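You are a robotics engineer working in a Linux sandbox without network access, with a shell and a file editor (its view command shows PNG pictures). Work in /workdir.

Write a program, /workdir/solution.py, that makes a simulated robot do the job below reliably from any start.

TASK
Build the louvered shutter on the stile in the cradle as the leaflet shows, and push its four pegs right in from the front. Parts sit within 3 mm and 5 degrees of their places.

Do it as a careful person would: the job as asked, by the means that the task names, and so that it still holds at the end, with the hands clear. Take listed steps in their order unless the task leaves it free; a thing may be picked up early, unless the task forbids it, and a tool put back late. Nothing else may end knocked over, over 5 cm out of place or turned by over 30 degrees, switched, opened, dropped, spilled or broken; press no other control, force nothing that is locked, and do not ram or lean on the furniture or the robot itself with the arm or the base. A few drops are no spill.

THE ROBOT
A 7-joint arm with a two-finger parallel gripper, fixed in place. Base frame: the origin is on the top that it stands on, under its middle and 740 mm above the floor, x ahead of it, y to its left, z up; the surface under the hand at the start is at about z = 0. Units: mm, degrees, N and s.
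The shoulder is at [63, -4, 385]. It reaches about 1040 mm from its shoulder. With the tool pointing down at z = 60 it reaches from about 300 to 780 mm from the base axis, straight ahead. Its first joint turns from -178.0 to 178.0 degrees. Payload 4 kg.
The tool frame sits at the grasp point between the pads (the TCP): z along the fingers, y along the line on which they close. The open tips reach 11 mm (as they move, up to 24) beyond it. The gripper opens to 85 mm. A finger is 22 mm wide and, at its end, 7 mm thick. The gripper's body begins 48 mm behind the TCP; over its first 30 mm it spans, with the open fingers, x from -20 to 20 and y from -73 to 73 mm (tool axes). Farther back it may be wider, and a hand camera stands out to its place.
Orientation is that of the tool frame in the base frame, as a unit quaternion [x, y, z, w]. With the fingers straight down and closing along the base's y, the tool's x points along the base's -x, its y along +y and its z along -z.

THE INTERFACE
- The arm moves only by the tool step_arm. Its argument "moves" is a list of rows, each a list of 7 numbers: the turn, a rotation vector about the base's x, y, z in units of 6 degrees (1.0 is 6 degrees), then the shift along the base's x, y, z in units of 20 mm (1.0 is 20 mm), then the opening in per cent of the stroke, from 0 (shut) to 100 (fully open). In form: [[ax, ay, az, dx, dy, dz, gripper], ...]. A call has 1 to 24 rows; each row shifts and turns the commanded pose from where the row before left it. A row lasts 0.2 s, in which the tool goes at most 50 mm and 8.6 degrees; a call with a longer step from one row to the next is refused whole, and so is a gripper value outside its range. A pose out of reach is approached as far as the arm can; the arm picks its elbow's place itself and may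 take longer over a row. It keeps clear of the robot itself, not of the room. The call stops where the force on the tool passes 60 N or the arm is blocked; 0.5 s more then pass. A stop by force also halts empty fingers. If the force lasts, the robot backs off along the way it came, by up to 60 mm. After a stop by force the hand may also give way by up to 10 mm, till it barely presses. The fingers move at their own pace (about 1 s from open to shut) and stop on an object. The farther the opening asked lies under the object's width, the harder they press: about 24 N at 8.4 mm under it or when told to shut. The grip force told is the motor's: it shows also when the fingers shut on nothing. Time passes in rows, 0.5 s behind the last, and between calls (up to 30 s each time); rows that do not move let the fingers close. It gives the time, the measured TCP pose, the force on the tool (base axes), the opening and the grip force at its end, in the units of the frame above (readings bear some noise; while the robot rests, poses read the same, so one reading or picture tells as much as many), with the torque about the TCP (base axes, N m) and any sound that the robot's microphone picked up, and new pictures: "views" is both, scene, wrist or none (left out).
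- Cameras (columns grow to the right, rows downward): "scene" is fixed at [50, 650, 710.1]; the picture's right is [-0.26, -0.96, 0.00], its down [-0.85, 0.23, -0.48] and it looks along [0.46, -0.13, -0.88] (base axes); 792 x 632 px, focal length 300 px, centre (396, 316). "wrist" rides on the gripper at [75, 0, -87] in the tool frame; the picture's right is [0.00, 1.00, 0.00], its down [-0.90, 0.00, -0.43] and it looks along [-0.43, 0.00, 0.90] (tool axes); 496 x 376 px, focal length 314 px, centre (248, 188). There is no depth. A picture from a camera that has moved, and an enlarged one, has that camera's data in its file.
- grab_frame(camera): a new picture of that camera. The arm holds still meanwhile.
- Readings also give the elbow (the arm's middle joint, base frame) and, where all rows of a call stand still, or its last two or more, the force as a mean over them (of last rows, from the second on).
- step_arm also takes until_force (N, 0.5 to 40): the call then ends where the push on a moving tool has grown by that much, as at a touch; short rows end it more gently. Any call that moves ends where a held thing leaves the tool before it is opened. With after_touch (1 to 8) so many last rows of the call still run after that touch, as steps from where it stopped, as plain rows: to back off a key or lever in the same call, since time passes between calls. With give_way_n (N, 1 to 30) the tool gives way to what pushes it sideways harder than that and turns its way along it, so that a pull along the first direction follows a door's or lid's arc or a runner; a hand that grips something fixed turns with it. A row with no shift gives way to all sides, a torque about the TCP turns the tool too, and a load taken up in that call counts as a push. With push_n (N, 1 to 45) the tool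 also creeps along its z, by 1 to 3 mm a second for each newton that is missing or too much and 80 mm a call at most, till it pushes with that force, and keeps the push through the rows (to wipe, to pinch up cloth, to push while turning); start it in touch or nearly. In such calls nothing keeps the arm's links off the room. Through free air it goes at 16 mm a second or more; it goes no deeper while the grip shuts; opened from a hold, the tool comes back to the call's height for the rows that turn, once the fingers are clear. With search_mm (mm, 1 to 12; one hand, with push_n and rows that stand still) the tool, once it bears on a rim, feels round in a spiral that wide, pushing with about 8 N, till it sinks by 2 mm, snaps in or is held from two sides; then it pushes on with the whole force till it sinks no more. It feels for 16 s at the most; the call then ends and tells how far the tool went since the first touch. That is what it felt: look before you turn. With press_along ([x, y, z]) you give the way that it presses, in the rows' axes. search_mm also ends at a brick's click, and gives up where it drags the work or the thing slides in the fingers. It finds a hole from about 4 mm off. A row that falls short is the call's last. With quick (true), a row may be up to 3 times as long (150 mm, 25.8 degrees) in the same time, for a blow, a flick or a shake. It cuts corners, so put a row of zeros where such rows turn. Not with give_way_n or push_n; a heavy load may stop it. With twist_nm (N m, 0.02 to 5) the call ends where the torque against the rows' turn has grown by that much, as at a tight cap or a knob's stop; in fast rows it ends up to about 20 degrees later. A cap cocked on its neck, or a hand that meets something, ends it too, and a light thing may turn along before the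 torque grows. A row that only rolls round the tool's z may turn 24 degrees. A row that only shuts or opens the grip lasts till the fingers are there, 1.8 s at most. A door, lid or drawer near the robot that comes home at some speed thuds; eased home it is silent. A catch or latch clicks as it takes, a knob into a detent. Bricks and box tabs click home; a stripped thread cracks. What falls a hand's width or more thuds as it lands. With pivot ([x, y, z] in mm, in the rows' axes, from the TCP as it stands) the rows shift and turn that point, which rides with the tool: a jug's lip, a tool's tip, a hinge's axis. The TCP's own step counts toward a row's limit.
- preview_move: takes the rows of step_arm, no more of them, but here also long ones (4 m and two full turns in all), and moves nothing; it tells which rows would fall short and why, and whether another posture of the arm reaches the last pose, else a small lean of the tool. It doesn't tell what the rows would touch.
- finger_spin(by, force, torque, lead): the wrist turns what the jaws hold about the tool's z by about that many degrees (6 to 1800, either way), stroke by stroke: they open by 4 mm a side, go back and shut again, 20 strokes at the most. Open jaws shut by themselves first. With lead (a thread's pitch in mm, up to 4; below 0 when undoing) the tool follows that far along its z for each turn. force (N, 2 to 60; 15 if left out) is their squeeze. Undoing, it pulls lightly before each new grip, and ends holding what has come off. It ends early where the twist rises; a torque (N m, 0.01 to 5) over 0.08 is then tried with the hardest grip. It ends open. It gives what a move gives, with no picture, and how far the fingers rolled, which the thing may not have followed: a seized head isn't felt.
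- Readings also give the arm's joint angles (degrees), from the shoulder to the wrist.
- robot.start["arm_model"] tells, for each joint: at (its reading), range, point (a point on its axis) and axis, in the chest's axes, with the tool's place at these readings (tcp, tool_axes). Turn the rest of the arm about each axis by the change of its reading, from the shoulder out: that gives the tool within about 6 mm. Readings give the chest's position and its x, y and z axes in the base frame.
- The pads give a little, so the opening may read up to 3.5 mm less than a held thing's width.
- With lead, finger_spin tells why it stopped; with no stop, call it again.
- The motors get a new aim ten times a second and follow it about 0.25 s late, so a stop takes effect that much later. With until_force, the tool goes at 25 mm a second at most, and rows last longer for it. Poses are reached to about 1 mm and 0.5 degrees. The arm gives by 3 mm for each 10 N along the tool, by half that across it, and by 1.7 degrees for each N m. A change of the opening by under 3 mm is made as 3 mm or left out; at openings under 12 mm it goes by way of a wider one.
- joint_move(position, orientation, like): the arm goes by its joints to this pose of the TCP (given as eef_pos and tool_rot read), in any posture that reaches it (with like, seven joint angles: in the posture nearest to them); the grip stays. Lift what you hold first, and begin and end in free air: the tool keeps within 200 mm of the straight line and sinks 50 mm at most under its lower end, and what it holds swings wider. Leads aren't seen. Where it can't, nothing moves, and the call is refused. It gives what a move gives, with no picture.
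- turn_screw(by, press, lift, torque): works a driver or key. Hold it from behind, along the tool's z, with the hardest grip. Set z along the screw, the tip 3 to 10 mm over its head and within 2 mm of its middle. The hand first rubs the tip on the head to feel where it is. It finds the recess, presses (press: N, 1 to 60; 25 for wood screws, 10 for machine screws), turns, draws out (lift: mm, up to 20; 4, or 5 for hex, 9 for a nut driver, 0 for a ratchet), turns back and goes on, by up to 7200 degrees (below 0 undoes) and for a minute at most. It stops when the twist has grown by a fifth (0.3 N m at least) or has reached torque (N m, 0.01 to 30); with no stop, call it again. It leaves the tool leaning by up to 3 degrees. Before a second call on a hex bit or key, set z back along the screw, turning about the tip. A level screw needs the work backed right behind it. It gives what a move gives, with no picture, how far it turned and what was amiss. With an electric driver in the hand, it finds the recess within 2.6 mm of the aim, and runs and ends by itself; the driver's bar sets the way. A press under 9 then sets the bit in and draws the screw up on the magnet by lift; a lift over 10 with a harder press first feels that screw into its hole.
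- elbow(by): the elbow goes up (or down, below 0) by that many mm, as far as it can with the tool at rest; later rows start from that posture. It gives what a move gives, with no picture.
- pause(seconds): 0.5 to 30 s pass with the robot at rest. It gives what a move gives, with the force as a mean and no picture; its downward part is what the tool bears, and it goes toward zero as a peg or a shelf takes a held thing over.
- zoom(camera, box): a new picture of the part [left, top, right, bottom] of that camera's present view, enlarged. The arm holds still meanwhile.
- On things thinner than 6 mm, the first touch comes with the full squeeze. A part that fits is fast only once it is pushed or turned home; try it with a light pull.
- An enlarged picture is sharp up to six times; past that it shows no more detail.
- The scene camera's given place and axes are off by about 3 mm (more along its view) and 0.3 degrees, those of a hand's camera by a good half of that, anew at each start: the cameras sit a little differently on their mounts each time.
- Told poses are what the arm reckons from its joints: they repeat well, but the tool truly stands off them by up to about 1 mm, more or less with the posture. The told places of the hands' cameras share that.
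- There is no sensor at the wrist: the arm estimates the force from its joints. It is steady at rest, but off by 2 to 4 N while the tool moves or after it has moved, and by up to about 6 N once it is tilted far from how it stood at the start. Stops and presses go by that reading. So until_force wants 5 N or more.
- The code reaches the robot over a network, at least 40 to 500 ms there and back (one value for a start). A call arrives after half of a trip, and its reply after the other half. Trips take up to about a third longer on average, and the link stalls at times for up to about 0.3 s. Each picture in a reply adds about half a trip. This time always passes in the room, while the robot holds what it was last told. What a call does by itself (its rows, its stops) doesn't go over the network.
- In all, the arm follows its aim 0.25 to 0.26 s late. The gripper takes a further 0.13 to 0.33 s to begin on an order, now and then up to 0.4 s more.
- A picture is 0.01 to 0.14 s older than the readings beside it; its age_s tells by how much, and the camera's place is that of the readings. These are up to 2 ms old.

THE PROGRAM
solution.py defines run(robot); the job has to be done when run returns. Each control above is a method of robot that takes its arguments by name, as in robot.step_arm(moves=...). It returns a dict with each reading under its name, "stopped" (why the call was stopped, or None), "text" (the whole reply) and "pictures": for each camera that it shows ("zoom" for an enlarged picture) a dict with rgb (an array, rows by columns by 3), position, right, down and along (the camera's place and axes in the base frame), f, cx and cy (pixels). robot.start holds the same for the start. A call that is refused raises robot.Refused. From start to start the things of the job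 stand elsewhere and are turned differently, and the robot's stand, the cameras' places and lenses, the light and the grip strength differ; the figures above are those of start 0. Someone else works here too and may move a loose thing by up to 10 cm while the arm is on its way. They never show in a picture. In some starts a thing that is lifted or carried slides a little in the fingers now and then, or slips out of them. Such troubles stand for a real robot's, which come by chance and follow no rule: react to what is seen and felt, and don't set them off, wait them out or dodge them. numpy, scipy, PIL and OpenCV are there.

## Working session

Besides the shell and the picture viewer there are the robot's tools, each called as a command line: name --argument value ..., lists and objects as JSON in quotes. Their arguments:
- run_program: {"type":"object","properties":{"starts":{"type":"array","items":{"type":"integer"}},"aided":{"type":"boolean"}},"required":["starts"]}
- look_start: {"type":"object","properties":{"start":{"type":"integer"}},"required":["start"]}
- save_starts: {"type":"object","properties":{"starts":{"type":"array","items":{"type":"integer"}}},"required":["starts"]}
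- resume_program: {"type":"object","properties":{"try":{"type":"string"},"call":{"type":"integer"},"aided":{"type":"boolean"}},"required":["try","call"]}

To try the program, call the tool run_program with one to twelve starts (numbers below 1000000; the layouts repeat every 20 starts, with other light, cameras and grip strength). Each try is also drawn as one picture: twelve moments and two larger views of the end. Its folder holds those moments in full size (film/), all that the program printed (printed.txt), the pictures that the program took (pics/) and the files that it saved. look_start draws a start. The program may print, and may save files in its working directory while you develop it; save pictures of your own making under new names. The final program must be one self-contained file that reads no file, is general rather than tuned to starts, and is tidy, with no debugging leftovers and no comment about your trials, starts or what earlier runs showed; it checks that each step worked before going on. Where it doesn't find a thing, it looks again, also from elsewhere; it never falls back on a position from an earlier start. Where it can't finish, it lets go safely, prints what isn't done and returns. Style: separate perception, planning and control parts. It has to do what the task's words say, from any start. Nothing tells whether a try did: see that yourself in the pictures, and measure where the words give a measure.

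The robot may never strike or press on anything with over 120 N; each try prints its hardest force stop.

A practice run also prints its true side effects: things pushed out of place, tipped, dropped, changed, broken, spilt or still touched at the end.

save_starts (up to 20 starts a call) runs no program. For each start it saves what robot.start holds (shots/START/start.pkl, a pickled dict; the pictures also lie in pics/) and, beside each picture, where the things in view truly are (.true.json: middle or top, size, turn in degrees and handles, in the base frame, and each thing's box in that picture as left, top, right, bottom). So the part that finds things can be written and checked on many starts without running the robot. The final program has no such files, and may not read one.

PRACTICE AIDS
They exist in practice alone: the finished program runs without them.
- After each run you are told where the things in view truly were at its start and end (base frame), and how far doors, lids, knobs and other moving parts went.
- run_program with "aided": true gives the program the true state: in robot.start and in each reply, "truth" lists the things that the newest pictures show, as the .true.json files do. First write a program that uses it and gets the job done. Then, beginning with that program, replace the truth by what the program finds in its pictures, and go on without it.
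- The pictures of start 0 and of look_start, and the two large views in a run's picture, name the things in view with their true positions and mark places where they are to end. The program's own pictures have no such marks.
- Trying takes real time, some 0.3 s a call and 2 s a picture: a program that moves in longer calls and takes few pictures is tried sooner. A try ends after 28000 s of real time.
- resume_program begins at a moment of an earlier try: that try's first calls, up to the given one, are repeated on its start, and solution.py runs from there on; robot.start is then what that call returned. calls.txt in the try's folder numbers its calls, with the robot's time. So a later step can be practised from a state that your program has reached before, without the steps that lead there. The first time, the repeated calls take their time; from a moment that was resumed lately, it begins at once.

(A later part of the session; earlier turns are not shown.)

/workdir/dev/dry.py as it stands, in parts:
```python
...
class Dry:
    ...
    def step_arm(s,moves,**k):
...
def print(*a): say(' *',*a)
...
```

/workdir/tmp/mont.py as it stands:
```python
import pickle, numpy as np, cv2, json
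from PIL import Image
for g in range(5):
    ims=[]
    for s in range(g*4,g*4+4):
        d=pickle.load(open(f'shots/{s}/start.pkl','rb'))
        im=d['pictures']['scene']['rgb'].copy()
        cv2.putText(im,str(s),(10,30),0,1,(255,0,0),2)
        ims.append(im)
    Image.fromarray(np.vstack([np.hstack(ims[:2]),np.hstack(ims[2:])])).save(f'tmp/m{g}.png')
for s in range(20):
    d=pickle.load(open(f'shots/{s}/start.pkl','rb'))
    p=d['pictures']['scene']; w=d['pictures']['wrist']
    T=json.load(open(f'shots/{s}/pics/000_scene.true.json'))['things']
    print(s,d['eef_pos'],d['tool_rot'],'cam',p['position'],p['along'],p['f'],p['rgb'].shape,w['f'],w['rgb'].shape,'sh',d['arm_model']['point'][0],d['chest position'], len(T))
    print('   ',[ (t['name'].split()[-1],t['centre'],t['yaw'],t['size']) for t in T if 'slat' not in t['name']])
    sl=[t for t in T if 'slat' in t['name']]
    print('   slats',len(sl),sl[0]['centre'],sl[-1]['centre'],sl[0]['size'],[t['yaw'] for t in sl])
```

```bash
cd /workdir; cat src/l_grips.py
```

```text
class Grip:
    """A way to hold a part, as the tool's pose in the part's frame.

    The fingers close across the part, `along` its x, with their tips a `gap` above its underside.
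    The tool leans from straight down toward that x, and the camera is on that side unless
    `flipped`. A `skew` turns all this about the vertical, and the part follows as the fingers
    close. They come in wider than the part by the `slack`. The part lies with that `side` up.
    """

    def __init__(self, kind, along, lean, gap, flipped=False, skew=0.0, slack=14.0, cost=0.0, side=0):
        _, half_width, half_height = kind.half[[0, 2, 1]] if side % 2 else kind.half
        self.width, self.height, self.side, self.cost = 2 * half_width, 2 * half_height, side, cost
        self.opening = self.width / cos(skew) + 22 * abs(sin(skew)) + slack
        axes = leaning(EX, lean) * ([-1, -1, 1] if flipped else 1)
        pads = np.array([along, 0, gap - half_height + 11 * (cos(lean) + abs(sin(lean)))])
        closed = Pose(pads - (tip_reach(self.width) - 11) * axes[:, 2], axes)
        self.closed, self.pose = quarter_turns(side) @ closed, quarter_turns(side) @ closed.turned(skew * EZ, pads)


BOTH = (False, True)
RELEASE_SLACK = 5.0
COMB_OFFSET = UPPER_STILE.half[1] + SLAT.half[1] * sin(SLOT_ANGLE) + SLAT.half[2] * cos(SLOT_ANGLE)


def lengthwise_peg_grip(aside, lean, flipped):
    """A peg taken between the back of its head and its tip."""
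    grip = Grip(Kind("peg", 4, [0], centred(8, 23, 8), Outline(), None), aside, lean, 2.0, flipped, slack=12,
                cost=0.8 + abs(lean) / 40 + abs(aside) / 10)
    grip.pose = grip.closed = Pose(12 * EX, turn(90 * EZ)) @ grip.pose
    return grip


def rolled_slat_grip(along, gap, slack, roll, flipped):
    """A slat that lies with one long edge raised, taken with the fingers upright."""
    grip = Grip(SLAT, along, 0, gap, flipped, slack=slack, cost=3 + (gap - slack) / 10)
    grip.pose = grip.closed = Pose(axes=turn(roll * EX)) @ grip.pose
    return grip


# Grips by which a part is only carried to a better place.
CARRYING_GRIPS = {
    RAIL: [Grip(RAIL, along, lean, 4.0, skew=skew, cost=abs(skew) / 10 + abs(along) / 80 + abs(lean) / 60)
           for along, lean in ((0, 0), (0, -25), (0, 25), (-20, 45), (-45, 62)) for skew in (0, 14, -14, 28, -28)],
    SLAT: [Grip(SLAT, along, lean, gap, flipped, slack=8, cost=(gap + 5) / 8 + abs(along) / 200 + abs(lean) / 20)
           for along in (-33, -43, -53, -63) for lean in (0, 20, -20) for gap in (-5, 1.3) for flipped in BOTH],
    PEG: [Grip(PEG, along, lean, 2.0, flipped, slack=12, cost=abs(lean) / 40 + abs(along) / 10)
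          for along in (0, 6, 11, -6) for lean in (0, 15, -15, 30, -30) for flipped in BOTH]
    + [lengthwise_peg_grip(aside, lean, flipped)
       for aside in (0, 5, -5) for lean in (0, 15, -15, 30, -30) for flipped in BOTH],
    UPPER_STILE: [Grip(UPPER_STILE, 0, lean, 8.0, skew=skew, cost=abs(skew) / 10)
                  for lean in (0, 28, -28, 45) for skew in (0, 20, -20)],
}

AWKWARD_GRIPS = {
    RAIL: [Grip(RAIL, along, lean, gap, flipped, cost=1 + gap / 20 + abs(lean) / 60)
           for along in (0, -35) for lean in (0, 25, -25, 50, -50) for gap in (4, 14) for flipped in BOTH],
    SLAT: [Grip(SLAT, along, lean, gap, flipped, slack=8, cost=1 + (gap + 5) / 16 + abs(lean) / 60)
           for along in (0, -20, -40, -60) for lean in (0, 25, -25, 50, -50) for gap in (-3, 1.3) for flipped in BOTH]
    + [rolled_slat_grip(along, gap, slack, roll, flipped) for along in range(-60, 1, 15)
       for gap, slack in ((-5, 8), (-2.5, 8), (-2.5, 3.6)) for roll in (14, -14) for flipped in BOTH]
    + [Grip(SLAT, along, 0, 1.8, slack=3.6, cost=2) for along in range(-60, 1, 15)],
    PEG: [Grip(PEG, along, lean, gap, flipped, slack=8, cost=1 + gap / 10 + abs(lean) / 40)
          for along in (0, 8, -8) for lean in (0, 25, -25, 45, -45) for gap in (2, 8) for flipped in BOTH],
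    UPPER_STILE: [Grip(UPPER_STILE, along, lean, 20.0, flipped, cost=1 + abs(along) / 20)
                  for along in (0, -20) for lean in (0, 28, -28, 50, -50) for flipped in BOTH],
}

# The few of all these that tell whether a place on the table is a good one.
PLAIN_GRIPS = {RAIL: CARRYING_GRIPS[RAIL][:15:5], UPPER_STILE: CARRYING_GRIPS[UPPER_STILE][::3],
               SLAT: CARRYING_GRIPS[SLAT][26:36:4] + AWKWARD_GRIPS[SLAT][-5::2],
               PEG: CARRYING_GRIPS[PEG][:6:2] + CARRYING_GRIPS[PEG][40:46:2]}

# Shallow grips by which a part that lies on the wrong side is tipped onto the next.
TURNING_GRIPS = {
    kind: [Grip(kind, 0, lean, 2 * kind.half[2 - side % 2] - 10, side=side, cost=abs(lean) / 30)
           for side in (1, 2, 3) for lean in (0, 25, -25, 45, -45)] for kind in CARRYING_GRIPS}

# Grips by which a part can be put in its seat, with the camera looking at its leading end.
RAIL_GRIPS = [Grip(RAIL, along, lean, 4.0, cost=abs(lean - 55) / 40)
              for along, lean in ((-35, 55), (-10, 45), (-35, 65), (5, 35))]
SLAT_GRIPS = [Grip(SLAT, along, 65, gap, slack=12, cost=cost)
              for along, gap, cost in ((-53, -6.6, 0), (-69, -6.6, 1.5), (-69, -9.6, 1.6), (-70, -12.6, 1.7))]
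STILE_GRIPS = [Grip(UPPER_STILE, 0, lean, 12.0, cost=abs(lean) / 40) for lean in (0, 15, -15, 28, -28)]
PEG_GRIPS = [Grip(PEG, 5.5 - 11 * (cos(lean) + sin(lean)), lean, 2.0, True, slack=12, cost=lean / 60)
             for lean in (10, 20, 25, 30)]


def standing(stile, x, height, facing):
    """The pose of a part that stands on the stile, x down, with its upper face toward a bearing."""
    return stile @ Pose([x, 0, height], axes_from(heading(facing), heading(facing + 90)))


def rail_seats(stile, mortise):
    return [standing(stile, MORTISE_X[mortise], 18 + RAIL.half[0], facing) for facing in (-90, 90)]


def slat_seat(stile, slot):
    return standing(stile, SLOT_X[slot], 18 - SLOT_DEPTH + SLAT.half[0], SLOT_ANGLE - 90)


def stile_seats(stile):
    seat = stile.shifted((36 + 2 * RAIL.half[0]) * EZ)
    return [seat, seat.reversed()]


PEG_HOLES = list(itertools.product((LOWER_STILE, UPPER_STILE), range(2)))


def peg_seat(stile, mortise):
    """A peg's pose when it is right in a hole of this stile."""
    height = (PEG_HOLE_DEPTH - 18) * (1 if stile.kind is UPPER_STILE else -1)
    return stile.pose @ Pose([MORTISE_X[mortise], -15 - PEG.half[0], height], turn(90 * EZ))


class Pick:
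    """A part, the stance of it that a grip refers to, and that grip.

    At `hover` the hand waits and looks, above anything that may lie on the table.
    """

    def __init__(self, part, stance, grip, cost):
        self.part, self.stance, self.grip, self.cost = part, stance, grip, cost
        self.tool = stance @ grip.pose
        lowest = self.tool(hand_skin(round(grip.opening)))[:, 2].min()
        up = EZ - self.tool.y * self.tool.y[2]
        self.hover = self.tool.shifted(max(35.0, 52.0 - lowest) * up / max(up[2], 0.3))


class Handling:
    """Chooses parts, grips, and places to lay a part down so as to grip it anew."""

    LEAST_ROOM = 0.7

    def __init__(self, planner):
        self.planner, self.world, self.kinematics = planner, planner.world, planner.kinematics
        self.failures = []

    def penalty(self, tool):
        """The added cost of a tool pose at which taking or touching a part has failed before."""
        marks = 25 * np.eye(3)
        count = sum(np.abs(failure(marks) - tool(marks)).max() < 8 for failure in self.failures)
        return count ** 2 if count < 3 else np.inf

    def pick(self, part, stance, grip, obstacles):
        """The pick with its cost, which is infinite if it can't be made."""
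        pick = Pick(part, stance, grip, np.inf)
        if pick.tool.z[2] > -0.2 or abs(pick.tool.y[2]) > 0.7:
            return pick
        joints, cost = self.kinematics.posture(pick.tool)
        if joints is None or self.planner.link_clearance(joints, obstacles) < 15:
            return pick
        room = min(self.planner.hand_clearance(pick.tool, gap, obstacles) for gap in (grip.opening, grip.width))
        if room > self.LEAST_ROOM:
            pick.cost = (max(cost, self.planner.cost(pick.hover, grip.opening, obstacles, 5.0))
                         + grip.cost + 1 / room + self.penalty(pick.tool))
        return pick

    def picks(self, parts, grips, without=()):
        """All ways to take one of these parts by one of these grips, easiest first."""
        picks = []
        for part in parts:
            obstacles = self.world.solid(part, *without)
            picks += [self.pick(part, stance, grip, obstacles) for stance in part.stances() for grip in grips]
        return sorted((pick for pick in picks if np.isfinite(pick.cost)), key=lambda pick: pick.cost)

    def way_out(self, pick, held):
        """The tool's poses for lifting a gripped part, which is first drawn out from under the stand's plate."""
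        obstacles, low = self.world.solid(pick.part), pick.tool.shifted(10 * EZ)
        points, width = pick.tool(held.pose(held.kind.skin)), pick.grip.width
        for length, angle in itertools.product(range(0, 141, 10), range(0, 360, 15)):
            shift = length * heading(angle)
            if UNDER_STAND.distance(points * [1, 1, 0] + shift).min() > 18 and (not length or all(
                    np.isfinite(self.planner.cost(low.shifted(share * shift), width, obstacles, 1.0, held=held))
                    for share in (0.25, 0.5, 0.75, 1))):
                return [low, low.shifted(shift)][:length] + [pick.hover.shifted(10 * EZ + shift)]
        return [pick.hover.shifted(10 * EZ)]

    def seat_cost(self, tool, opening, stops):
        """How awkward the tool's pose at a seat is, or the worst of its `stops(tool)` on the way there."""
        obstacles = self.world.solid()
        return max(self.planner.cost(pose, opening, obstacles, 2.0) for pose in (tool, *stops(tool)))

    def usable(self, grips, seats, stops):
        """Those grips by which a part can be put in one of its seats, easiest first."""
        costs = [grip.cost + min(self.seat_cost(seat @ grip.pose, grip.opening, stops) for seat in seats)
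                 for grip in grips]
        if not np.isfinite(min(costs)):
            raise Setback("its place is out of reach")
        return [grips[i] for i in np.argsort(costs) if costs[i] < min(costs) + 1.5]

    def waiting_place(self, tool):
        """The tool's pose moved out in front of the shutter, as far as a drooping part needs and the arm allows."""
        poses = [tool.shifted(-gap * self.world.stile.y) for gap in (90, 75, 60, 45, 30)]
        return poses[np.argmin([self.kinematics.posture(pose)[1] + 0.6 * index for index, pose in enumerate(poses)])]

    def rail_sightings(self, tool):
        """Where the tool goes, from its pose at the upper stile's seat, for a look at each rail's top."""
        stile, sightings = self.world.stile, []
        tool = tool.shifted(42 * EZ - 50 * stile.y)
        lens = tool @ LENS
        seen = lens.p + lens.z * (stile_seats(stile)[0].p[2] - lens.p[2]) / lens.z[2]
        for x in MORTISE_X:
            way = (x - stile.local(seen)[0]) * stile.x
            tools = [tool.shifted(way - less * unit(way)) for less in (0, 20, 40, 60)]
            costs = [self.kinematics.posture(pose)[1] + 0.2 * index for index, pose in enumerate(tools)]
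            sightings.append(tools[np.argmin(costs)])
        return sightings

    def comb_slide(self):
        """The shift along the shutter that keeps the upper stile's end off the robot while it combs from behind."""
        stile = self.world.stile
        points = stile(UPPER_STILE.skin + 45 * EY) - self.kinematics.shoulder
        return max((shift * stile.x for shift in (0, 20, -20, 42, -42)),
                   key=lambda shift: min(100, np.linalg.norm((points + shift)[:, :2], axis=1).min()))

    def slat_release(self, stile, slot, grip_pose):
        """Where to let go of a slat, as deep and upright as the rails and its neighbours allow, and the cost."""
        seat = slat_seat(stile, slot)
        firm, yielding = (sum([part.solid for part in self.world.built if (part.kind is SLAT) == soft], Solid())
                          for soft in BOTH)
        choices = []
        for short, tilt in ((0, 0), (3, 0), (3, 1.5), (3, -1.5), (5, 2.5), (5, -2.5)):
            pose = seat.shifted(short * EZ).turned(tilt * seat.z, seat((SLAT.half[0] - 9) * EX))
            room, give = (self.planner.hand_clearance(pose @ grip_pose, SLAT.width + RELEASE_SLACK, solid)
                          for solid in (firm, yielding))
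            choices.append((0.3 * (short + abs(tilt)) + 1.5 * max(0, 3 - room) + 0.5 * max(0, 2 - give), pose))
        return min(choices, key=lambda choice: choice[0])

    def slat_grip(self, slot):
        return min(SLAT_GRIPS, key=lambda grip: grip.cost + self.slat_release(self.world.stile, slot, grip.pose)[0])

    def peg_release(self, seat, grip_pose):
        """How far short of its seat a peg has to be let go, so that the hand keeps off the shutter."""
        shorts, obstacles = (0, 3, 6, 9, 12), self.world.solid()
        rooms = [self.planner.hand_clearance(seat.shifted(-short * seat.x) @ grip_pose, 21, obstacles) for short in shorts]
        return next((short for short, room in zip(shorts, rooms) if room > 1), shorts[-1])

    def _easiest(self, tools, opening, margin, without):
        obstacles = self.world.solid(*without)
        costs = [self.planner.cost(tool, opening, obstacles, margin) for tool in tools]
        if not np.isfinite(min(costs)):
            raise Setback("the peg is out of reach")
        return tools[np.argmin(costs)]

    def poke(self, seat):
        """The shut hand's pose when the edge of its fingertips touches the back of a seated peg."""
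        edge = Pose([11, 0, -tip_reach(0)])
        tools = [seat @ Pose([PEG.half[0] - PEG_HEAD, 0, 0], grip.pose.R) @ edge for grip in PEG_GRIPS]
        return self._easiest(tools, 0, -1.0, ())

    def pinch(self, stile, mortise):
        """The hand's pose for pinching an upper peg and its stile together."""
        spot = stile.pose @ Pose([MORTISE_X[mortise], -PEG_HEAD / 2, 0])
        tools = [side @ Grip(UPPER_STILE, 0, lean, 6.0).pose
                 for side in (spot, spot.reversed()) for lean in (0, 15, -15, 28, -28, 38, -38, 48, -48)]
        return self._easiest(tools, 85, 2.0, ())

    def _is_covered(self, part):
        lifted = part.solid.at(Pose(4 * EZ))
        return any(lifted.distance(other.pose(other.kind.skin)).min() < -0.5
                   for other in self.world.loose if other.stray and other.pose.p[2] > part.pose.p[2])

    def next_parts(self, kind):
        """Groups of the uncovered parts of a kind: each stray by itself, then the others from the stage's end."""
        stage, parts = self.world.stage, self.world.all_of(kind)
        parts = [part for part in parts if not self._is_covered(part)] or parts
        parts.sort(key=lambda part: np.linalg.norm(part.pose.p - stage.pose.p) if stage else 0)
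        strays = sorted((part for part in parts if part.stray), key=lambda part: -part.pose.p[2])
        return list(filter(None, [[part] for part in strays] + [[part for part in parts if not part.stray]]))

    def rests(self, part):
        """Poses in which the part could be laid down: slats across the stage, others on the table."""
        stage = self.world.stage
        if part.kind is not SLAT or stage is None:
            return self.table_rests(part)
        top = stage.pose @ quarter_turns(stage.side) @ Pose(stage.kind.half[2 - stage.side % 2] * EZ)
        return [top @ Pose([x, 0, SLAT.half[2]], turn(angle * EZ))
                for x in (0, 50, -50, 100, -100, 150, -150) for angle in (90, -90)]

    def table_rests(self, part):
        obstacles = self.world.solid(part) + UNDER_STAND.grown(25)
        spots = np.array([self.kinematics.shoulder * [1, 1, 0] + reach * heading(angle)
                          for reach in range(330, 721, 30) for angle in range(-90, 130, 4)])
        spots = spots[obstacles.distance(spots + 15 * EZ) > 14.9]
        footprint = np.unique(part.kind.solid.grown(4).skin(12.0) * [1, 1, 0], axis=0)
        rests = []
        for spot in sorted(spots, key=lambda spot: np.linalg.norm(spot - part.pose.p)):
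            nearby = obstacles.near(spot, 250)
            for angle in range(0, 360, 30):
                rest = Pose(spot, turn((bearing(self.kinematics.outward(spot)) + angle) * EZ))
                if (self.world.overhang(rest(footprint)).max() < max(0, part.kind.length / 2 - 110)
                        and nearby.distance(rest(footprint) + 8 * EZ).min() > 7.9):
                    rests.append(rest.shifted(part.kind.half[2] * EZ))
        return rests[:400:1 + len(rests[:400]) // 100]

    def best_rest(self, part, firsts, grips):
        """Of the first picks, the best to lay the part where one of the grips can take it, and that place."""
        obstacles = self.world.solid(part)
        onward = [min((self.pick(part, rest, grip, obstacles) for grip in grips), key=lambda pick: pick.cost)
                  for rest in self.rests(part)]
        onward = sorted((pick for pick in onward if np.isfinite(pick.cost)), key=lambda pick: pick.cost)[:8]
        choices = [(first.cost + second.cost + self.pick(part, rest, first.grip, obstacles).cost / 2, first, rest)
                   for first in firsts for second in onward for rest in Part(part.kind, second.stance).stances()]
        cost, first, rest = min(choices, key=lambda choice: choice[0], default=(np.inf, None, None))
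        return (first, rest) if np.isfinite(cost) else None

    def transfer(self, parts, grips):
        """A pick and a place to lay the part from which it can be taken by one of the grips, or None."""
        kind = parts[0].kind
        for choice, ways in ((parts[:3], CARRYING_GRIPS), (parts[3:], CARRYING_GRIPS), (parts, AWKWARD_GRIPS)):
            picks = sorted(self.picks(choice, ways[kind]), key=lambda pick: pick.cost + 0.5 * parts.index(pick.part))
            for part in dict.fromkeys(pick.part for pick in picks):
                plan = self.best_rest(part, [pick for pick in picks if pick.part is part][:6], grips)
                if plan:
                    return plan
        return None

    def way_to_take(self, groups, grips, limit):
        """The next pick from the groups of parts, and the place to lay the part if it has to be gripped anew.

        A pick by one of the grips that costs more than the limit is the last choice.
        """
        for parts in groups:
            picks = self.picks(parts, grips)
            plan = None if picks and picks[0].cost <= limit else self.transfer(parts, grips)
            if plan or picks:
                return plan or (picks[0], None)
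        return None, None

    @staticmethod
    def _past_balance(kind, grip):
        """The pose of a part on its edge, as far past its balance as keeps the hand off the table."""
        balance, skin = np.degrees(np.arctan2(grip.width, grip.height)), hand_skin(round(grip.width + RELEASE_SLACK))
        for beyond in (11, 8, 5, 3):
            tilt = (balance + beyond) * (1 if grip.side == 1 else -1)
            tilted = on_table(kind, Pose(axes=turn(tilt * EX)) @ quarter_turns(-grip.side))
            if (tilted @ grip.closed)(skin)[:, 2].min() > 2:
                break
        return tilted

    def turn_over(self, part):
        """A pick, a pose from which the part tips onto its next side, and the shift that lets it; or None."""
        picks = self.picks([part], TURNING_GRIPS[part.kind])[:4] if part.side else []
        obstacles, choices = self.world.solid(part), []
        for pick, rest in itertools.product(picks, self.table_rests(part) if picks else []):
            tilted = Pose(rest.p * [1, 1, 0], rest.R) @ self._past_balance(part.kind, pick.grip)
            tool = tilted @ pick.grip.closed
            away = -52 * np.sign(rest.y @ tool.z) * rest.y
            cost = max(self.planner.cost(tool.shifted(shift), pick.grip.width + RELEASE_SLACK, obstacles, 1.0)
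                       for shift in (0 * EZ, 50 * EZ, away))
            choices.append((pick.cost + cost + np.linalg.norm(rest.p - part.pose.p) / 300, pick, tilted, away))
        cost, *plan = min(choices, key=lambda choice: choice[0], default=[np.inf])
        return plan if np.isfinite(cost) else None

    def _touches(self, part, obstacles):
        """Poses in which the shut fingertips can press on top of a part, with their costs, easiest first.

        A peg is best pressed on or near its shank, since its head tends to roll.
        """
        tips = np.array([[x, y, tip_reach(0)] for x in (-11, 11) for y in (-7, 7)])
        across, choices = np.cross(EZ, unit(part.pose.x * [1, 1, 0])) * part.kind.half[1] / 2, []
        shank = [(part.pose(19 * EX), -3), (part.pose(4.5 * EX), -1)] if part.kind is PEG else []
        for spot, doubt in shank + [(part.pose.p + side * across, abs(side)) for side in (0, 1, -1)]:
            spot[2] = part.solid.top_under(spot[None], 300.0)[0]
            for yaw, lean, roll in itertools.product(range(-75, 76, 15), (0, 15, 28, 45, 62), (0, 90, -90)):
                axes = leaning(turn(yaw * EZ) @ self.kinematics.outward(spot), lean) @ turn(roll * EZ)
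                heights = tips @ axes[2]
                tool = Pose(spot - axes @ tips[heights < heights.min() + 1].mean(axis=0), axes)
                if spot[2] > 1 and (lean < 30 or not roll) and (lean or not roll):
                    cost = max(self.planner.cost(tool.shifted(lift * EZ), 0, obstacles, 1.5) for lift in (0, 50))
                    choices.append((cost + lean / 40 + abs(roll) / 200 + doubt + self.penalty(tool), tool))
        return sorted((choice for choice in choices if np.isfinite(choice[0])), key=lambda choice: choice[0])

    def _free_shifts(self, part, obstacles):
        """Level shifts that slide a part into nothing, shortest first."""
        points = part.pose(part.kind.skin)
        footprint = np.unique(points.round() * [1, 1, 0], axis=0) + (max(0, points[:, 2].min()) + 3) * EZ
        nearby, shifts = obstacles.near(part.pose.p, 550), []
        touching, brink = np.sum(nearby.distance(footprint) < 0), max(30, self.world.overhang(footprint).max() + 4)
        for way in (self.world.stile.R @ heading(angle) for angle in range(0, 360, 15)):
            for length in (5, 10, 16, 24, 34, 46, 60, 80, 100, 125, 150, 180, 210, 240, 270, 300):
                overlap = np.sum(nearby.distance(footprint + length * way) < 0)
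                if overlap > 1.5 * touching + 2 or self.world.overhang(footprint + length * way).max() > brink:
                    break
                shifts += [] if overlap else [length * way]
        return sorted(shifts, key=np.linalg.norm)

    def drag(self, part):
        """A pose of the fingertips on a part, and a shift that takes it to where it can be gripped, or None."""
        kind, obstacles = part.kind, self.world.solid(part)
        level = on_table(kind, Pose(part.pose.p, turn(bearing(part.pose.x) * EZ)) @ quarter_turns(-part.side))
        grips = TURNING_GRIPS[kind] if part.side else PLAIN_GRIPS[kind]
        touches, least, plan = self._touches(part, obstacles)[:40], np.inf, None
        for shift in self._free_shifts(part, obstacles) if touches else ():
            effort = np.linalg.norm(shift) / 150
            if effort + 1 > least:
                break
            moved = level.shifted(shift) if part.side else settled(kind, level.shifted(shift), obstacles)
            picks = self.picks([Part(kind, moved)], grips, [part])
            path = [*np.linspace(shift, 0 * shift, 5)[:-1], shift + 50 * EZ]
            for _, tool in touches if picks and picks[0].cost + effort < least else ():
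                if all(np.isfinite(self.planner.cost(tool.shifted(step), 0, obstacles, 1.5)) for step in path):
                    least, plan = picks[0].cost + effort, (tool, shift)
                    break
        return plan
```

```bash
cd /workdir/runs/039_start63; python3 ../../dev/mont.py ../../tmp/m.png 3 0.4 f280_built_upper.jpg f288_lying_slat.jpg f296_held_slat.jpg f301_held_slat.jpg f326_lying_upper.jpg f240_built_lower.jpg; ls pics | tail -30 | tr '\n' ' '; cat ../../dev/mont.py
```

```text
306_wrist.json 306_wrist.png 308_wrist.json 308_wrist.png 312_wrist.json 312_wrist.png 320_wrist.json 320_wrist.png 329_wrist.json 329_wrist.png 337_wrist.json 337_wrist.png 343_wrist.json 343_wrist.png 347_wrist.json 347_wrist.png 352_wrist.json 352_wrist.png 354_wrist.json 354_wrist.png 356_wrist.json 356_wrist.png 362_wrist.json 362_wrist.png 365_wrist.json 365_wrist.png 369_wrist.json 369_wrist.png 374_wrist.json 374_wrist.png import sys, numpy as np
from PIL import Image, ImageDraw
# usage: mont.py out ncols scale files...
out=sys.argv[1]; nc=int(sys.argv[2]); sc=float(sys.argv[3]); fs=sys.argv[4:]
ims=[Image.open(f).convert('RGB') for f in fs]
ims=[i.resize((int(i.width*sc),int(i.height*sc)),Image.LANCZOS) for i in ims]
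w=max(i.width for i in ims); h=max(i.height for i in ims)
M=Image.new('RGB',(w*nc,h*((len(ims)+nc-1)//nc)))
for k,(i,f) in enumerate(zip(ims,fs)):
    ImageDraw.Draw(i).text((3,3),f.split('/')[-1],fill=(255,0,0))
    M.paste(i,((k%nc)*w,(k//nc)*h))
M.save(out)
```

View /workdir/tmp/m.png

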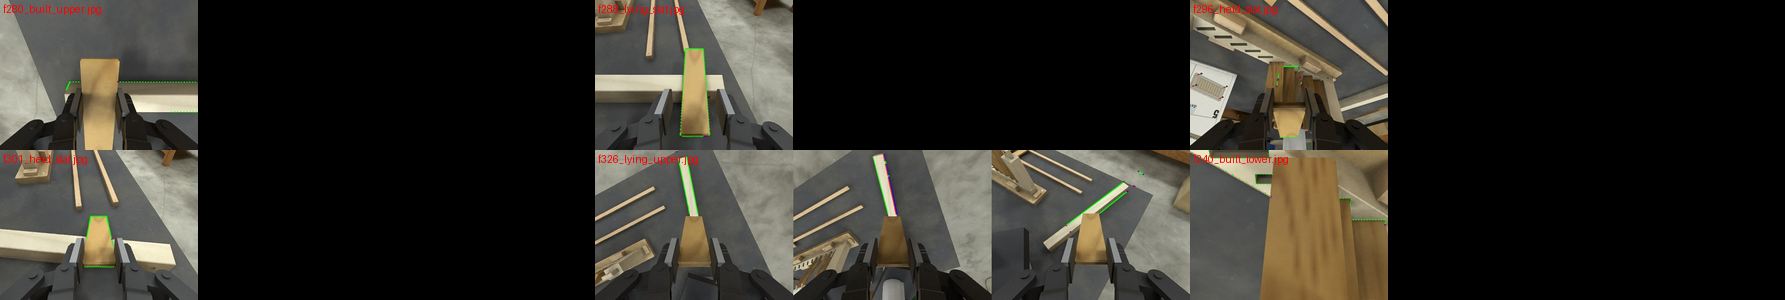

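```bash
cd /workdir; cat > solution.py <<'E'
def run(robot):
    r=robot.start
    print(r.get('eef_pos'),r.get('tool_rot'),r.get('joint angles'),r.get('ft_force'))
    r=robot.step_arm(moves=[[0,0,0,0,0,0,0]],views='both')
    print(r.get('eef_pos'),r.get('tool_rot'),r.get('joint angles'),r.get('ft_force'))
E
sed -n 1,365p src/k_kin.py
```

```text
# =============================================================================
# Planning
# =============================================================================


class Setback(Exception):
    """A step did not work or cannot be planned."""


class Kinematics:
    """The arm as a ball shoulder, an elbow and a ball wrist."""

    SWIVELS = np.arange(-75.0, 76.0, 7.5)
    LIMIT_MARGIN = np.array([5.0, 5.0, 10.0, 3.0, 10.0, 4.0, 8.0])

    def __init__(self, start):
        model = start["arm_model"]
        points = np.array(model["point"]) + start["chest position"]
        tcp = np.array(model["tcp"]) + start["chest position"]
        self.shoulder = np.array([points[0, 0], points[0, 1], points[1, 2]])
        self.upper_arm = np.linalg.norm(points[3] - points[1])
        self.forearm = np.linalg.norm(points[5] - points[3])
        self.hand = np.linalg.norm(tcp - points[5])
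        self.limits = np.array(model["range"])

    def outward(self, point):
        """The level direction from the shoulder to a point."""
        return unit((point - self.shoulder) * [1, 1, 0])

    def faces(self, point):
        """Whether the arm can turn toward a point without meeting the post of its stand."""
        return -140 < bearing(self.outward(point)) < 100

    def forward(self, joints):
        """Elbows, wrists, TCPs and tool axes for rows of joint angles."""
        q = np.atleast_2d(joints) * [1, 1, -1, 1, -1, 1, -1]
        upper = Rotation.from_euler("ZYZ", q[:, :3], degrees=True)
        fore = upper * Rotation.from_euler("Y", q[:, 3:4], degrees=True)
        tool = fore * Rotation.from_euler("ZYZ", q[:, 4:] + [0, 0, 180], degrees=True)
        elbow = self.shoulder + self.upper_arm * upper.apply(EZ)
        wrist = elbow + self.forearm * fore.apply(EZ)
        return elbow, wrist, wrist + self.hand * tool.apply(EZ), tool.as_matrix()

    def solutions(self, pose):
        """Joint angles that reach the pose, limits aside: for each swivel of the elbow, two wrists."""
        reach = pose.p - self.hand * pose.z - self.shoulder
        span = np.linalg.norm(reach)
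        bend = (span ** 2 - self.upper_arm ** 2 - self.forearm ** 2) / (2 * self.upper_arm * self.forearm)
        if not -1 < bend < 1 or np.hypot(*reach[:2]) < 100:
            return np.empty((0, 7))
        line = reach / span
        rise = unit(EZ - line * line[2])
        out = np.outer(cos(self.SWIVELS), rise) + np.outer(sin(self.SWIVELS), np.cross(line, rise))
        along = (self.upper_arm ** 2 - self.forearm ** 2 + span ** 2) / (2 * span)
        elbow = along * line + np.sqrt(self.upper_arm ** 2 - along ** 2) * out
        upper, fore = unit(elbow), unit(reach - elbow)
        hinge = unit(np.cross(upper, fore))
        shoulder_axes = np.stack([np.cross(hinge, upper), hinge, upper], axis=2)
        fore_axes = np.stack([np.cross(hinge, fore), hinge, fore], axis=2)
        wrist_axes = fore_axes.transpose(0, 2, 1) @ pose.R @ np.diag([-1.0, -1.0, 1.0])
        shoulder = min(self._ball_angles(shoulder_axes), key=lambda q: np.abs(q[:, 2]).min())
        elbow_angle = np.full((len(upper), 1), np.degrees(np.arccos(bend)))
        joints = np.vstack([np.hstack([shoulder, elbow_angle, wrist]) for wrist in self._ball_angles(wrist_axes)])
        return (joints * [1, 1, -1, 1, -1, 1, -1] + 180) % 360 - 180

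    def posture(self, pose, near=None):
        """The easiest joint angles that reach the pose well inside the limits, and their cost.

        With `near`, the way from those angles counts as well. Out of reach gives (None, inf).
        """
        joints = self.solutions(pose)
        if not len(joints) or joints[0, 3] < 14:
            return None, np.inf
        room = np.minimum(joints - self.limits[:, 0], self.limits[:, 1] - joints) - self.LIMIT_MARGIN
        cost = (np.abs(np.tile(self.SWIVELS, 2)) / 25 + np.abs(joints[:, 4]) / 150 + np.abs(joints[:, 6]) / 360
                + 1.5 * ramp(joints[:, 5], 25, 0) + ramp(joints[:, 3], 40, 14) ** 2
                + (ramp(room, 12, 0) ** 2).sum(axis=1))
        if near is not None:
            cost += np.abs(joints - near)[:, 3:].sum(axis=1) / 400
        cost[room.min(axis=1) < 0] = np.inf
        best = cost.argmin()
        return (joints[best] if np.isfinite(cost[best]) else None), cost[best]

    def nearest(self, pose, near):
        """The joint angles for the pose that are nearest to those given, or None."""
        joints = self.solutions(pose)
        if not len(joints):
            return None
        gap = np.abs(joints - near) @ [0.2, 1, 0.2, 1, 1, 1, 1] + np.abs(np.tile(self.SWIVELS, 2))
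        gap[np.minimum(joints - self.limits[:, 0], self.limits[:, 1] - joints).min(axis=1) < 2] = np.inf
        return joints[gap.argmin()] if np.isfinite(gap.min()) else None

    def sweep(self, first, last):
        """Tool poses and joint angles along an even turn of all joints, about 40 mm or 8 degrees apart."""
        travel = np.abs(last - first) @ [2.0, 2.0, 1.0, 1.5, 0.8, 0.8, 0.8]
        joints = np.linspace(first, last, 2 + int(max(np.abs(last - first).max() / 8, travel / 14)))[1:]
        _, _, places, axes = self.forward(joints)
        return [(Pose(*place), q) for *place, q in zip(places, axes, joints)]

    @staticmethod
    def _ball_angles(axes):
        """Both sets of z-y-z angles for each of these rotation matrices."""
        first = np.arctan2(axes[:, 1, 2], axes[:, 0, 2])
        second = np.arccos(np.clip(axes[:, 2, 2], -1, 1))
        third = np.arctan2(axes[:, 2, 1], -axes[:, 2, 0])
        angles = np.degrees(np.column_stack([first, second, third]))
        flipped = (angles * [1, -1, 1] + [360, 180, 360]) % 360 - 180
        return angles, flipped


def straight(start, end, step=40.0, spin=7.5):
    """Poses along a straight line, at most `step` mm and `spin` degrees apart."""
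    count = max(np.linalg.norm(end.p - start.p) / step, np.linalg.norm(rotvec_of(end.R @ start.R.T)) / spin)
    count = max(1, int(np.ceil(count)))
    return [start.toward(end, (i + 1) / count) for i in range(count)]


def leaning(out, lean):
    """Tool axes that point `lean` degrees from straight down toward `out`, the camera on that side."""
    z_axis, x_axis = sin(lean) * out - cos(lean) * EZ, cos(lean) * out + sin(lean) * EZ
    return np.column_stack([x_axis, np.cross(z_axis, x_axis), z_axis])


def laden_skin(opening, held):
    """Points on the hand and on the part that it holds, if any, in the tool frame."""
    points = hand_skin(round(opening))
    return points if held is None else np.vstack([points, held.pose(held.kind.skin)])


class World:
    """What is known to stand where: fixtures by name, loose parts, and parts that are built in."""

    def __init__(self):
        self.fixtures = {}
        self.loose, self.built = [], []
        self.last_seen = {}
        self.stile = None
        self.table_outline = None

    def solid(self, *without):
        parts = [part.solid for part in self.loose + self.built if part not in without]
        return sum(parts + list(self.fixtures.values()), TABLE)

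    def shutter(self):
        """All that has been built on the lower stile."""
        return sum([part.solid for part in self.built[1:]], Solid())

    def lose(self, part):
        """Notes that a part is no longer known to be where it was."""
        self.loose, self.built = ([other for other in parts if other is not part] for parts in (self.loose, self.built))
        self.last_seen[part.kind] = part.pose.p * [1, 1, 0]

    def all_of(self, kind):
        return [part for part in self.loose if part.kind is kind]

    @property
    def stage(self):
        """The upper stile while it lies on the table, where slats are laid across it to be gripped anew."""
        return next(iter(self.all_of(UPPER_STILE)), None)

    def built_of(self, kind):
        return [part for part in self.built if part.kind is kind]

    def slat_in(self, slot):
        """Whether a slat was put in the slot with this number."""
        places = [self.stile.local(slat.pose.p)[0] for slat in self.built_of(SLAT)]
        return 0 <= slot < len(SLOT_X) and any(abs(x - SLOT_X[slot]) < 10 for x in places)

    def peg_in(self, stile, mortise):
        """The peg that was put in this hole, or None."""
        seat = peg_seat(stile, mortise)
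        return next((peg for peg in self.built_of(PEG) if np.linalg.norm(peg.pose.p - seat.p) < 50), None)

    def missing(self, kind, held):
        """How many parts of this kind are neither built in, nor held, nor known to lie somewhere."""
        return kind.count - [part.kind for part in self.loose + self.built + [held] if part].count(kind)

    def lookalikes(self, kind):
        """The known solids that could be taken for a part of this kind, or hide it."""
        cradle = Solid() if kind is PEG else self.fixtures["cradle"] + self.built[0].solid
        return sum([part.solid for part in self.loose], self.shutter() + STAND + self.fixtures["leaflet"] + cradle)

    def mark_table(self):
        """Takes the area between the things that stand on the table as safe to lay parts on."""
        things = sum([part.solid for part in self.loose], self.fixtures["cradle"] + STAND)
        self.table_outline = ConvexHull(things.corners().reshape(-1, 3)[:, :2]).equations

    def overhang(self, points):
        """How far each point lies outside that area; below zero if inside."""
        return (points[..., :2] @ self.table_outline[:, :2].T + self.table_outline[:, 2]).max(axis=-1)


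class Planner:
    """Checks poses against the world, and finds viewpoints."""

    LINK_RADIUS = 50.0

    def __init__(self, kinematics, world):
        self.kinematics, self.world = kinematics, world

    def hand_clearance(self, pose, opening, obstacles, held=None):
        """The least distance of the hand, and of a part held in it, from the obstacles."""
        return (obstacles + STAND).near(pose.p, 260).distance(pose(laden_skin(opening, held))).min()

    def link_clearance(self, joints, obstacles):
        elbow, wrist, tcp, _ = (values[0] for values in self.kinematics.forward(joints))
        links = (self.kinematics.shoulder, elbow), (elbow, wrist), (wrist, (wrist + tcp) / 2)
        points = np.vstack([np.linspace(start, end, 9) for start, end in links])
        return obstacles.distance(points).min() - self.LINK_RADIUS

    def cost(self, pose, opening, obstacles, margin, near=None, held=None):
        """How awkward the pose is for the arm; infinite if out of reach or too near something."""
        joints, cost = self.kinematics.posture(pose, near)
        if joints is None or self.link_clearance(joints, obstacles) < 15:
            return np.inf
        return cost if self.hand_clearance(pose, opening, obstacles, held) >= margin else np.inf

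    def viewpoints(self, points, distance, joints, opening, yaws=(0, 30, -30, 60, -60, 90, -90),
                   leans=(20, 5, -10, 35, 50), unlike=()):
        """Poses from which the hand camera sees these points from about that far, best first.

        The camera keeps away from the places that it is to be `unlike`.
        """
        target, obstacles = points.mean(axis=0), self.world.solid(*self.world.loose)
        sight = np.array([-sin(20), 0, cos(20)])
        choices = []
        for yaw, lean in itertools.product(yaws, leans):
            axes = leaning(turn(yaw * EZ) @ self.kinematics.outward(target), lean)
            pose = Pose(target - axes @ (LENS.p + distance * sight), axes)
            eye = pose(LENS.p)
            hidden = (obstacles.grown(-1) + STAND).hides(eye, points).mean()
            sameness = sum(ramp(angle_between(eye - target, place - target), 50, 5) for place in unlike)
            cost = self.cost(pose, opening, self.world.solid(), 20, joints)
            choices.append((cost + abs(lean - 20) / 25 + 4 * hidden + 6 * sameness, pose))
        return [pose for cost, pose in sorted(choices, key=lambda choice: choice[0]) if np.isfinite(cost)]


class Trip:
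    """The way of the hand to a goal: straight up, across by its joints, and straight down.

    A held part is kept low, over the table and away from the shutter, in case it slips. It is given
    room to droop in the fingers, beside the shutter and above the layer in which a moved part may
    lie unseen. Each of these zones has its own clearance.
    """

    MARGINS = (22.0, 12.0)
    LOOSE_LAYER = 36.0
    LEVELS = (0, 64, 85, 115, 150, 195, 245, 300, 360, 430)
    LANE_ENDS, LANE_YS, WIDE = 290.0, (-135.0, -175.0), 460.0

    def __init__(self, planner, start, joints, goal, opening, held):
        self.planner, self.kinematics, self.world = planner, planner.kinematics, planner.world
        self.opening, self.held, self.skin = opening, held, laden_skin(opening, held)
        self.start, self.first = start, joints
        self.goal, self.last = goal, self.kinematics.posture(goal, joints)[0]
        if self.last is None:
            raise Setback("a pose is out of reach")
        droop = 0.0 if held is None else 0.45 * np.linalg.norm(held.pose.p)
        self.obstacles = self.world.solid()
        self.zones = [self.obstacles, TABLE.at(Pose((self.LOOSE_LAYER + droop) * EZ))]
        self.zones += [self.world.shutter().grown(droop)] if droop > 15 else []
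        self.rooms = [self._clearances(pose) - 2 for pose in (start, goal)]
        self.tops = {}

    def stations(self):
        """Poses with their joint angles, from the top of the rise to the top of the descent."""
        for margin, lanes in itertools.product(self.MARGINS, self._lanes()):
            routes = [next(filter(None, (self._route(lane, level, margin) for level in self.LEVELS)), None)
                      for lane in lanes]
            if any(routes):
                return min(filter(None, routes), key=lambda route: route[0])[1]
        raise Setback("no clear route")

    def _lanes(self):
        """Groups of lists of places for a held part to pass: none, in front of the cradle, or wide of the robot."""
        if self.held is None:
            return [[[]]]
        stile, ends = self.world.stile, [pose(self.held.pose.p) for pose in (self.start, self.goal)]
        xs = [np.clip(stile.local(end)[0], -self.LANE_ENDS, self.LANE_ENDS) for end in ends]
        pairs = [[stile([x, y, 0]) for x in xs] for y in self.LANE_YS]
        pairs += [[self.kinematics.shoulder + self.WIDE * self.kinematics.outward(end) for end in ends]]
        groups = [[pair[:1], pair[1:], pair] for pair in pairs]
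        return [[[], *groups[0]], *groups[1:]]

    def _raised(self, pose, joints, room, level):
        """A pose above a level, with its joints, to which a clear line leads up from an end of the trip; or None.

        It lies in, out or aside, and leans outward, as the arm's reach and the things nearby demand.
        """
        if level - pose(self.skin)[:, 2].min() < 1:
            return pose, joints
        out = self.kinematics.outward(pose.p)
        across = np.cross(out, EZ)
        for lean, aside, shift in itertools.product((0, 20), (0, 70, -70), (0, -40, 40, -80, 80, -130)):
            raised = pose.turned(lean * across).shifted(shift * out + aside * across)
            raised = raised.shifted((level - raised(self.skin)[:, 2].min()) * EZ)
            if self.kinematics.posture(raised)[0] is not None:
                top = self.kinematics.nearest(raised, joints)
                if top is not None and all(self._clear(step, top, room.clip(max=6)) for step in straight(pose, raised)):
                    return raised, top
        return None

    def _between(self, up, over, lane):
        """Stations between two others, near enough to each other for the hand to keep to its line."""
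        change = over[1] - up[1]
        count = (np.abs(change) / [70, 60, 90, 70, 90, 80, 400 if self.held is None else 110]).max()
        if self.held is None:
            shares = np.linspace(0, 1, int(count) + 2)[1:-1]
            _, _, places, axes = self.kinematics.forward(up[1] + np.append(shares, 0)[:, None] * change)
            return [(Pose(*place), up[1] + share * change) for *place, share in zip(places, axes, shares)]
        corners = np.array([up[0](self.held.pose.p), *lane, over[0](self.held.pose.p)]) * [1, 1, 0]
        marks = np.append(0, np.cumsum(np.linalg.norm(np.diff(corners, axis=0), axis=1) + 1))
        count, marks = max(count, marks[-1] / 330), marks / marks[-1]
        shares = np.concatenate([np.linspace(*pair, int(count * (pair[1] - pair[0])) + 2)[1:]
                                 for pair in zip(marks, marks[1:])])[:-1]
        stations = []
        for share in shares:
            _, _, (place,), (axes,) = self.kinematics.forward(up[1] + share * change)
            pose = Pose(place, axes)
            spot = np.array([np.interp(share, marks, values) for values in corners.T])
            level = np.interp(share, (0, 1), [end(self.skin)[:, 2].min() for end, _ in (up, over)])
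            pose = pose.shifted((spot - pose(self.held.pose.p)) * [1, 1, 0] + (level - pose(self.skin)[:, 2].min()) * EZ)
            stations.append((pose, self.kinematics.nearest(pose, up[1] + share * change)))
        return stations

    def _clearances(self, pose):
        return np.array([self.planner.hand_clearance(pose, self.opening, zone, self.held) for zone in self.zones])

    def _clear(self, pose, joints, needed):
        return (self.planner.link_clearance(joints, self.obstacles) >= min(needed[0], 10)
                and np.all(self._clearances(pose) >= needed))

    def _room(self, pose):
        """The clearances that can be asked for at a pose, given what there is at the ends of the trip."""
        return np.minimum(*(room + 0.15 * np.linalg.norm(pose.p - end.p)
                            for end, room in zip((self.start, self.goal), self.rooms)))

    def _route(self, lane, level, margin):
        """The risk and the stations of the route by a lane at a level, or None if it isn't clear."""
        if level not in self.tops:
            ends = zip((self.start, self.goal), (self.first, self.last), self.rooms)
            self.tops[level] = [self._raised(*end, level) for end in ends]
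        up, over = self.tops[level]
        if up is None or over is None:
            return None
        stations = [up, *self._between(up, over, lane), over]
        if any(joints is None for _, joints in stations):
            return None
        across = [step for (_, first), (_, last) in zip(stations, stations[1:])
                  for step in self.kinematics.sweep(first, last)][:-1]
        if not all(self._clear(pose, joints, self._room(pose).clip(max=margin)) for pose, joints in across[::-1]):
            return None
        poses = straight(self.start, up[0]) + [pose for pose, _ in across] + straight(self.goal, over[0])
        return self._risk(poses) + 3 * len(stations), stations

    def _risk(self, poses):
        """How badly the held part might land, summed over the poses."""
        if self.held is None:
            return 0.0
        middles = np.array([pose(self.held.pose.p) for pose in poses])
        x, y, _ = self.world.stile.local(middles).T
        over_shutter = ramp(np.abs(x), 290, 215) * ramp(y, -120, -50)
        return np.sum(middles[:, 2] / 150 + 2 * over_shutter + 8 * ramp(self.world.overhang(middles), -25, 50))
```

resume_program --try "039_start63" --call 290

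```text
start 63: the program ran to its end; ended at 559 s after 1 calls; force stops 0; side effects: shutter slat5 is still touched; picture: runs/040_start63/film.png
truly, at the start (base frame, mm): upper shutter stile middle [178.0, -327.0, 18.0], turned 125.0 degrees; tenoned shutter rail middle [766.0, 123.0, 15.0], turned 53.0 degrees; tenoned shutter rail middle [856.0, 204.0, 15.0], turned 37.0 degrees; louver slat middle [323.0, -341.0, 15.0], turned 40.0 degrees; louver slat middle [331.0, -231.0, 12.0], turned 39.0 degrees; louver slat middle [435.0, -255.0, 15.0], turned 44.0 degrees; louver slat middle [466.0, -182.0, 15.0], turned 46.0 degrees; louver slat middle [508.0, -154.0, 15.0], turned 44.0 degrees; louver slat middle [536.0, -110.0, 15.0], turned 45.0 degrees; louver slat middle [593.0, -77.0, 15.0], turned 37.0 degrees; louver slat middle [637.0, -24.0, 15.0], turned 49.0 degrees; louver slat middle [690.0, 7.0, 15.0], turned 48.0 degrees; louver slat middle [706.0, 68.0, 15.0], turned 43.0 degrees; square walnut peg middle [635.0, 197.0, 8.0], turned 51.0 degrees; square walnut peg middle [580.0, 289.0, 8.0], turned 87.0 degrees; square walnut peg middle [649.0, 326.0, 8.0], turned 45.0 degrees
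truly, at the end (base frame, mm): upper shutter stile middle [178.0, -327.0, 18.0], turned 125.0 degrees; tenoned shutter rail middle [320.0, -125.0, 116.0], turned 46.0 degrees; tenoned shutter rail middle [563.0, 118.0, 116.0], turned 45.0 degrees; louver slat middle [349.0, -96.0, 116.0], turned -100.0 degrees; louver slat middle [390.0, -55.0, 116.0], turned -100.0 degrees; louver slat middle [372.0, -76.0, 116.0], turned -100.0 degrees; louver slat middle [411.0, -34.0, 116.0], turned -100.0 degrees; louver slat middle [432.0, -14.0, 116.0], turned -100.0 degrees; louver slat middle [266.0, -450.0, 125.0], turned -55.0 degrees; louver slat middle [593.0, -77.0, 15.0], turned 37.0 degrees; louver slat middle [637.0, -24.0, 15.0], turned 49.0 degrees; louver slat middle [690.0, 7.0, 15.0], turned 48.0 degrees; louver slat middle [706.0, 68.0, 15.0], turned 43.0 degrees; square walnut peg middle [580.0, 289.0, 8.0], turned 87.0 degrees; square walnut peg middle [649.0, 326.0, 8.0], turned 45.0 degrees
[210.8, -488.2, 134.1] [0.804, 0.255, 0.512, -0.164] [-98.1, 79.1, -3.2, 50.6, -40.6, 100.5, 143.1] [0.2, 0.4, -0.8]
[210.6, -488.7, 134.5] [0.804, 0.255, 0.512, -0.164] [-98.2, 79.2, -3.2, 50.4, -40.6, 100.6, 143.0] [0.2, -0.1, -0.2]
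```

resume_program --try "039_start63" --call 291

```text
start 63: the program ran to its end; ended at 561 s after 1 calls; force stops 0; side effects: none; picture: runs/041_start63/film.png
truly, at the start (base frame, mm): upper shutter stile middle [178.0, -327.0, 18.0], turned 125.0 degrees; tenoned shutter rail middle [766.0, 123.0, 15.0], turned 53.0 degrees; tenoned shutter rail middle [856.0, 204.0, 15.0], turned 37.0 degrees; louver slat middle [323.0, -341.0, 15.0], turned 40.0 degrees; louver slat middle [331.0, -231.0, 12.0], turned 39.0 degrees; louver slat middle [435.0, -255.0, 15.0], turned 44.0 degrees; louver slat middle [466.0, -182.0, 15.0], turned 46.0 degrees; louver slat middle [508.0, -154.0, 15.0], turned 44.0 degrees; louver slat middle [536.0, -110.0, 15.0], turned 45.0 degrees; louver slat middle [593.0, -77.0, 15.0], turned 37.0 degrees; louver slat middle [637.0, -24.0, 15.0], turned 49.0 degrees; louver slat middle [690.0, 7.0, 15.0], turned 48.0 degrees; louver slat middle [706.0, 68.0, 15.0], turned 43.0 degrees; square walnut peg middle [635.0, 197.0, 8.0], turned 51.0 degrees; square walnut peg middle [580.0, 289.0, 8.0], turned 87.0 degrees; square walnut peg middle [649.0, 326.0, 8.0], turned 45.0 degrees
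truly, at the end (base frame, mm): upper shutter stile middle [178.0, -327.0, 18.0], turned 125.0 degrees; tenoned shutter rail middle [320.0, -125.0, 116.0], turned 46.0 degrees; louver slat middle [349.0, -96.0, 116.0], turned -100.0 degrees; louver slat middle [390.0, -55.0, 116.0], turned -100.0 degrees; louver slat middle [372.0, -76.0, 116.0], turned -100.0 degrees; louver slat middle [411.0, -34.0, 116.0], turned -100.0 degrees; louver slat middle [432.0, -14.0, 116.0], turned -100.0 degrees; louver slat middle [231.0, -447.0, 34.0], turned -47.0 degrees
[262.8, -434.7, 155.4] [0.854, 0.227, 0.384, -0.269] [-87.8, 69.3, -2.7, 61.4, -32.9, 94.3, 127.2] [-0.5, -2.0, 0.0]
[261.3, -435.4, 155.0] [0.854, 0.226, 0.385, -0.268] [-88.0, 69.4, -2.6, 61.4, -32.9, 94.3, 127.3] [-0.5, -2.1, 0.2]
```

resume_program --try "039_start63" --call 292

```text
start 63: the program ran to its end; ended at 568 s after 1 calls; force stops 0; side effects: none; picture: runs/042_start63/film.png
truly, at the start (base frame, mm): upper shutter stile middle [178.0, -327.0, 18.0], turned 125.0 degrees; tenoned shutter rail middle [766.0, 123.0, 15.0], turned 53.0 degrees; tenoned shutter rail middle [856.0, 204.0, 15.0], turned 37.0 degrees; louver slat middle [323.0, -341.0, 15.0], turned 40.0 degrees; louver slat middle [331.0, -231.0, 12.0], turned 39.0 degrees; louver slat middle [435.0, -255.0, 15.0], turned 44.0 degrees; louver slat middle [466.0, -182.0, 15.0], turned 46.0 degrees; louver slat middle [508.0, -154.0, 15.0], turned 44.0 degrees; louver slat middle [536.0, -110.0, 15.0], turned 45.0 degrees; louver slat middle [593.0, -77.0, 15.0], turned 37.0 degrees; louver slat middle [637.0, -24.0, 15.0], turned 49.0 degrees; louver slat middle [690.0, 7.0, 15.0], turned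 48.0 degrees; louver slat middle [706.0, 68.0, 15.0], turned 43.0 degrees; square walnut peg middle [635.0, 197.0, 8.0], turned 51.0 degrees; square walnut peg middle [580.0, 289.0, 8.0], turned 87.0 degrees; square walnut peg middle [649.0, 326.0, 8.0], turned 45.0 degrees
truly, at the end (base frame, mm): upper shutter stile middle [178.0, -327.0, 18.0], turned 125.0 degrees; tenoned shutter rail middle [320.0, -125.0, 116.0], turned 46.0 degrees; tenoned shutter rail middle [563.0, 118.0, 116.0], turned 45.0 degrees; louver slat middle [349.0, -96.0, 116.0], turned -100.0 degrees; louver slat middle [390.0, -55.0, 116.0], turned -100.0 degrees; louver slat middle [372.0, -76.0, 116.0], turned -100.0 degrees; louver slat middle [411.0, -34.0, 116.0], turned -100.0 degrees; louver slat middle [432.0, -14.0, 116.0], turned -100.0 degrees; louver slat middle [231.0, -447.0, 34.0], turned -47.0 degrees; louver slat middle [593.0, -77.0, 15.0], turned 37.0 degrees; louver slat middle [637.0, -24.0, 15.0], turned 49.0 degrees; louver slat middle [690.0, 7.0, 15.0], turned 48.0 degrees; louver slat middle [706.0, 68.0, 15.0], turned 43.0 degrees; square walnut peg middle [580.0, 289.0, 8.0], turned 87.0 degrees; square walnut peg middle [649.0, 326.0, 8.0], turned 45.0 degrees; lower shutter stile middle [442.0, -4.0, 36.0], turned 45.0 degrees
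[524.6, -58.8, 252.4] [0.972, -0.083, -0.218, -0.02] [-7.9, 48.4, 0.3, 66.3, -1.1, 90.5, -1.4] [-0.5, -0.2, 1.7]
[524.6, -58.9, 252.4] [0.972, -0.083, -0.217, -0.02] [-7.9, 48.4, 0.3, 66.3, -1.1, 90.5, -1.4] [-0.5, -0.1, 1.6]
```

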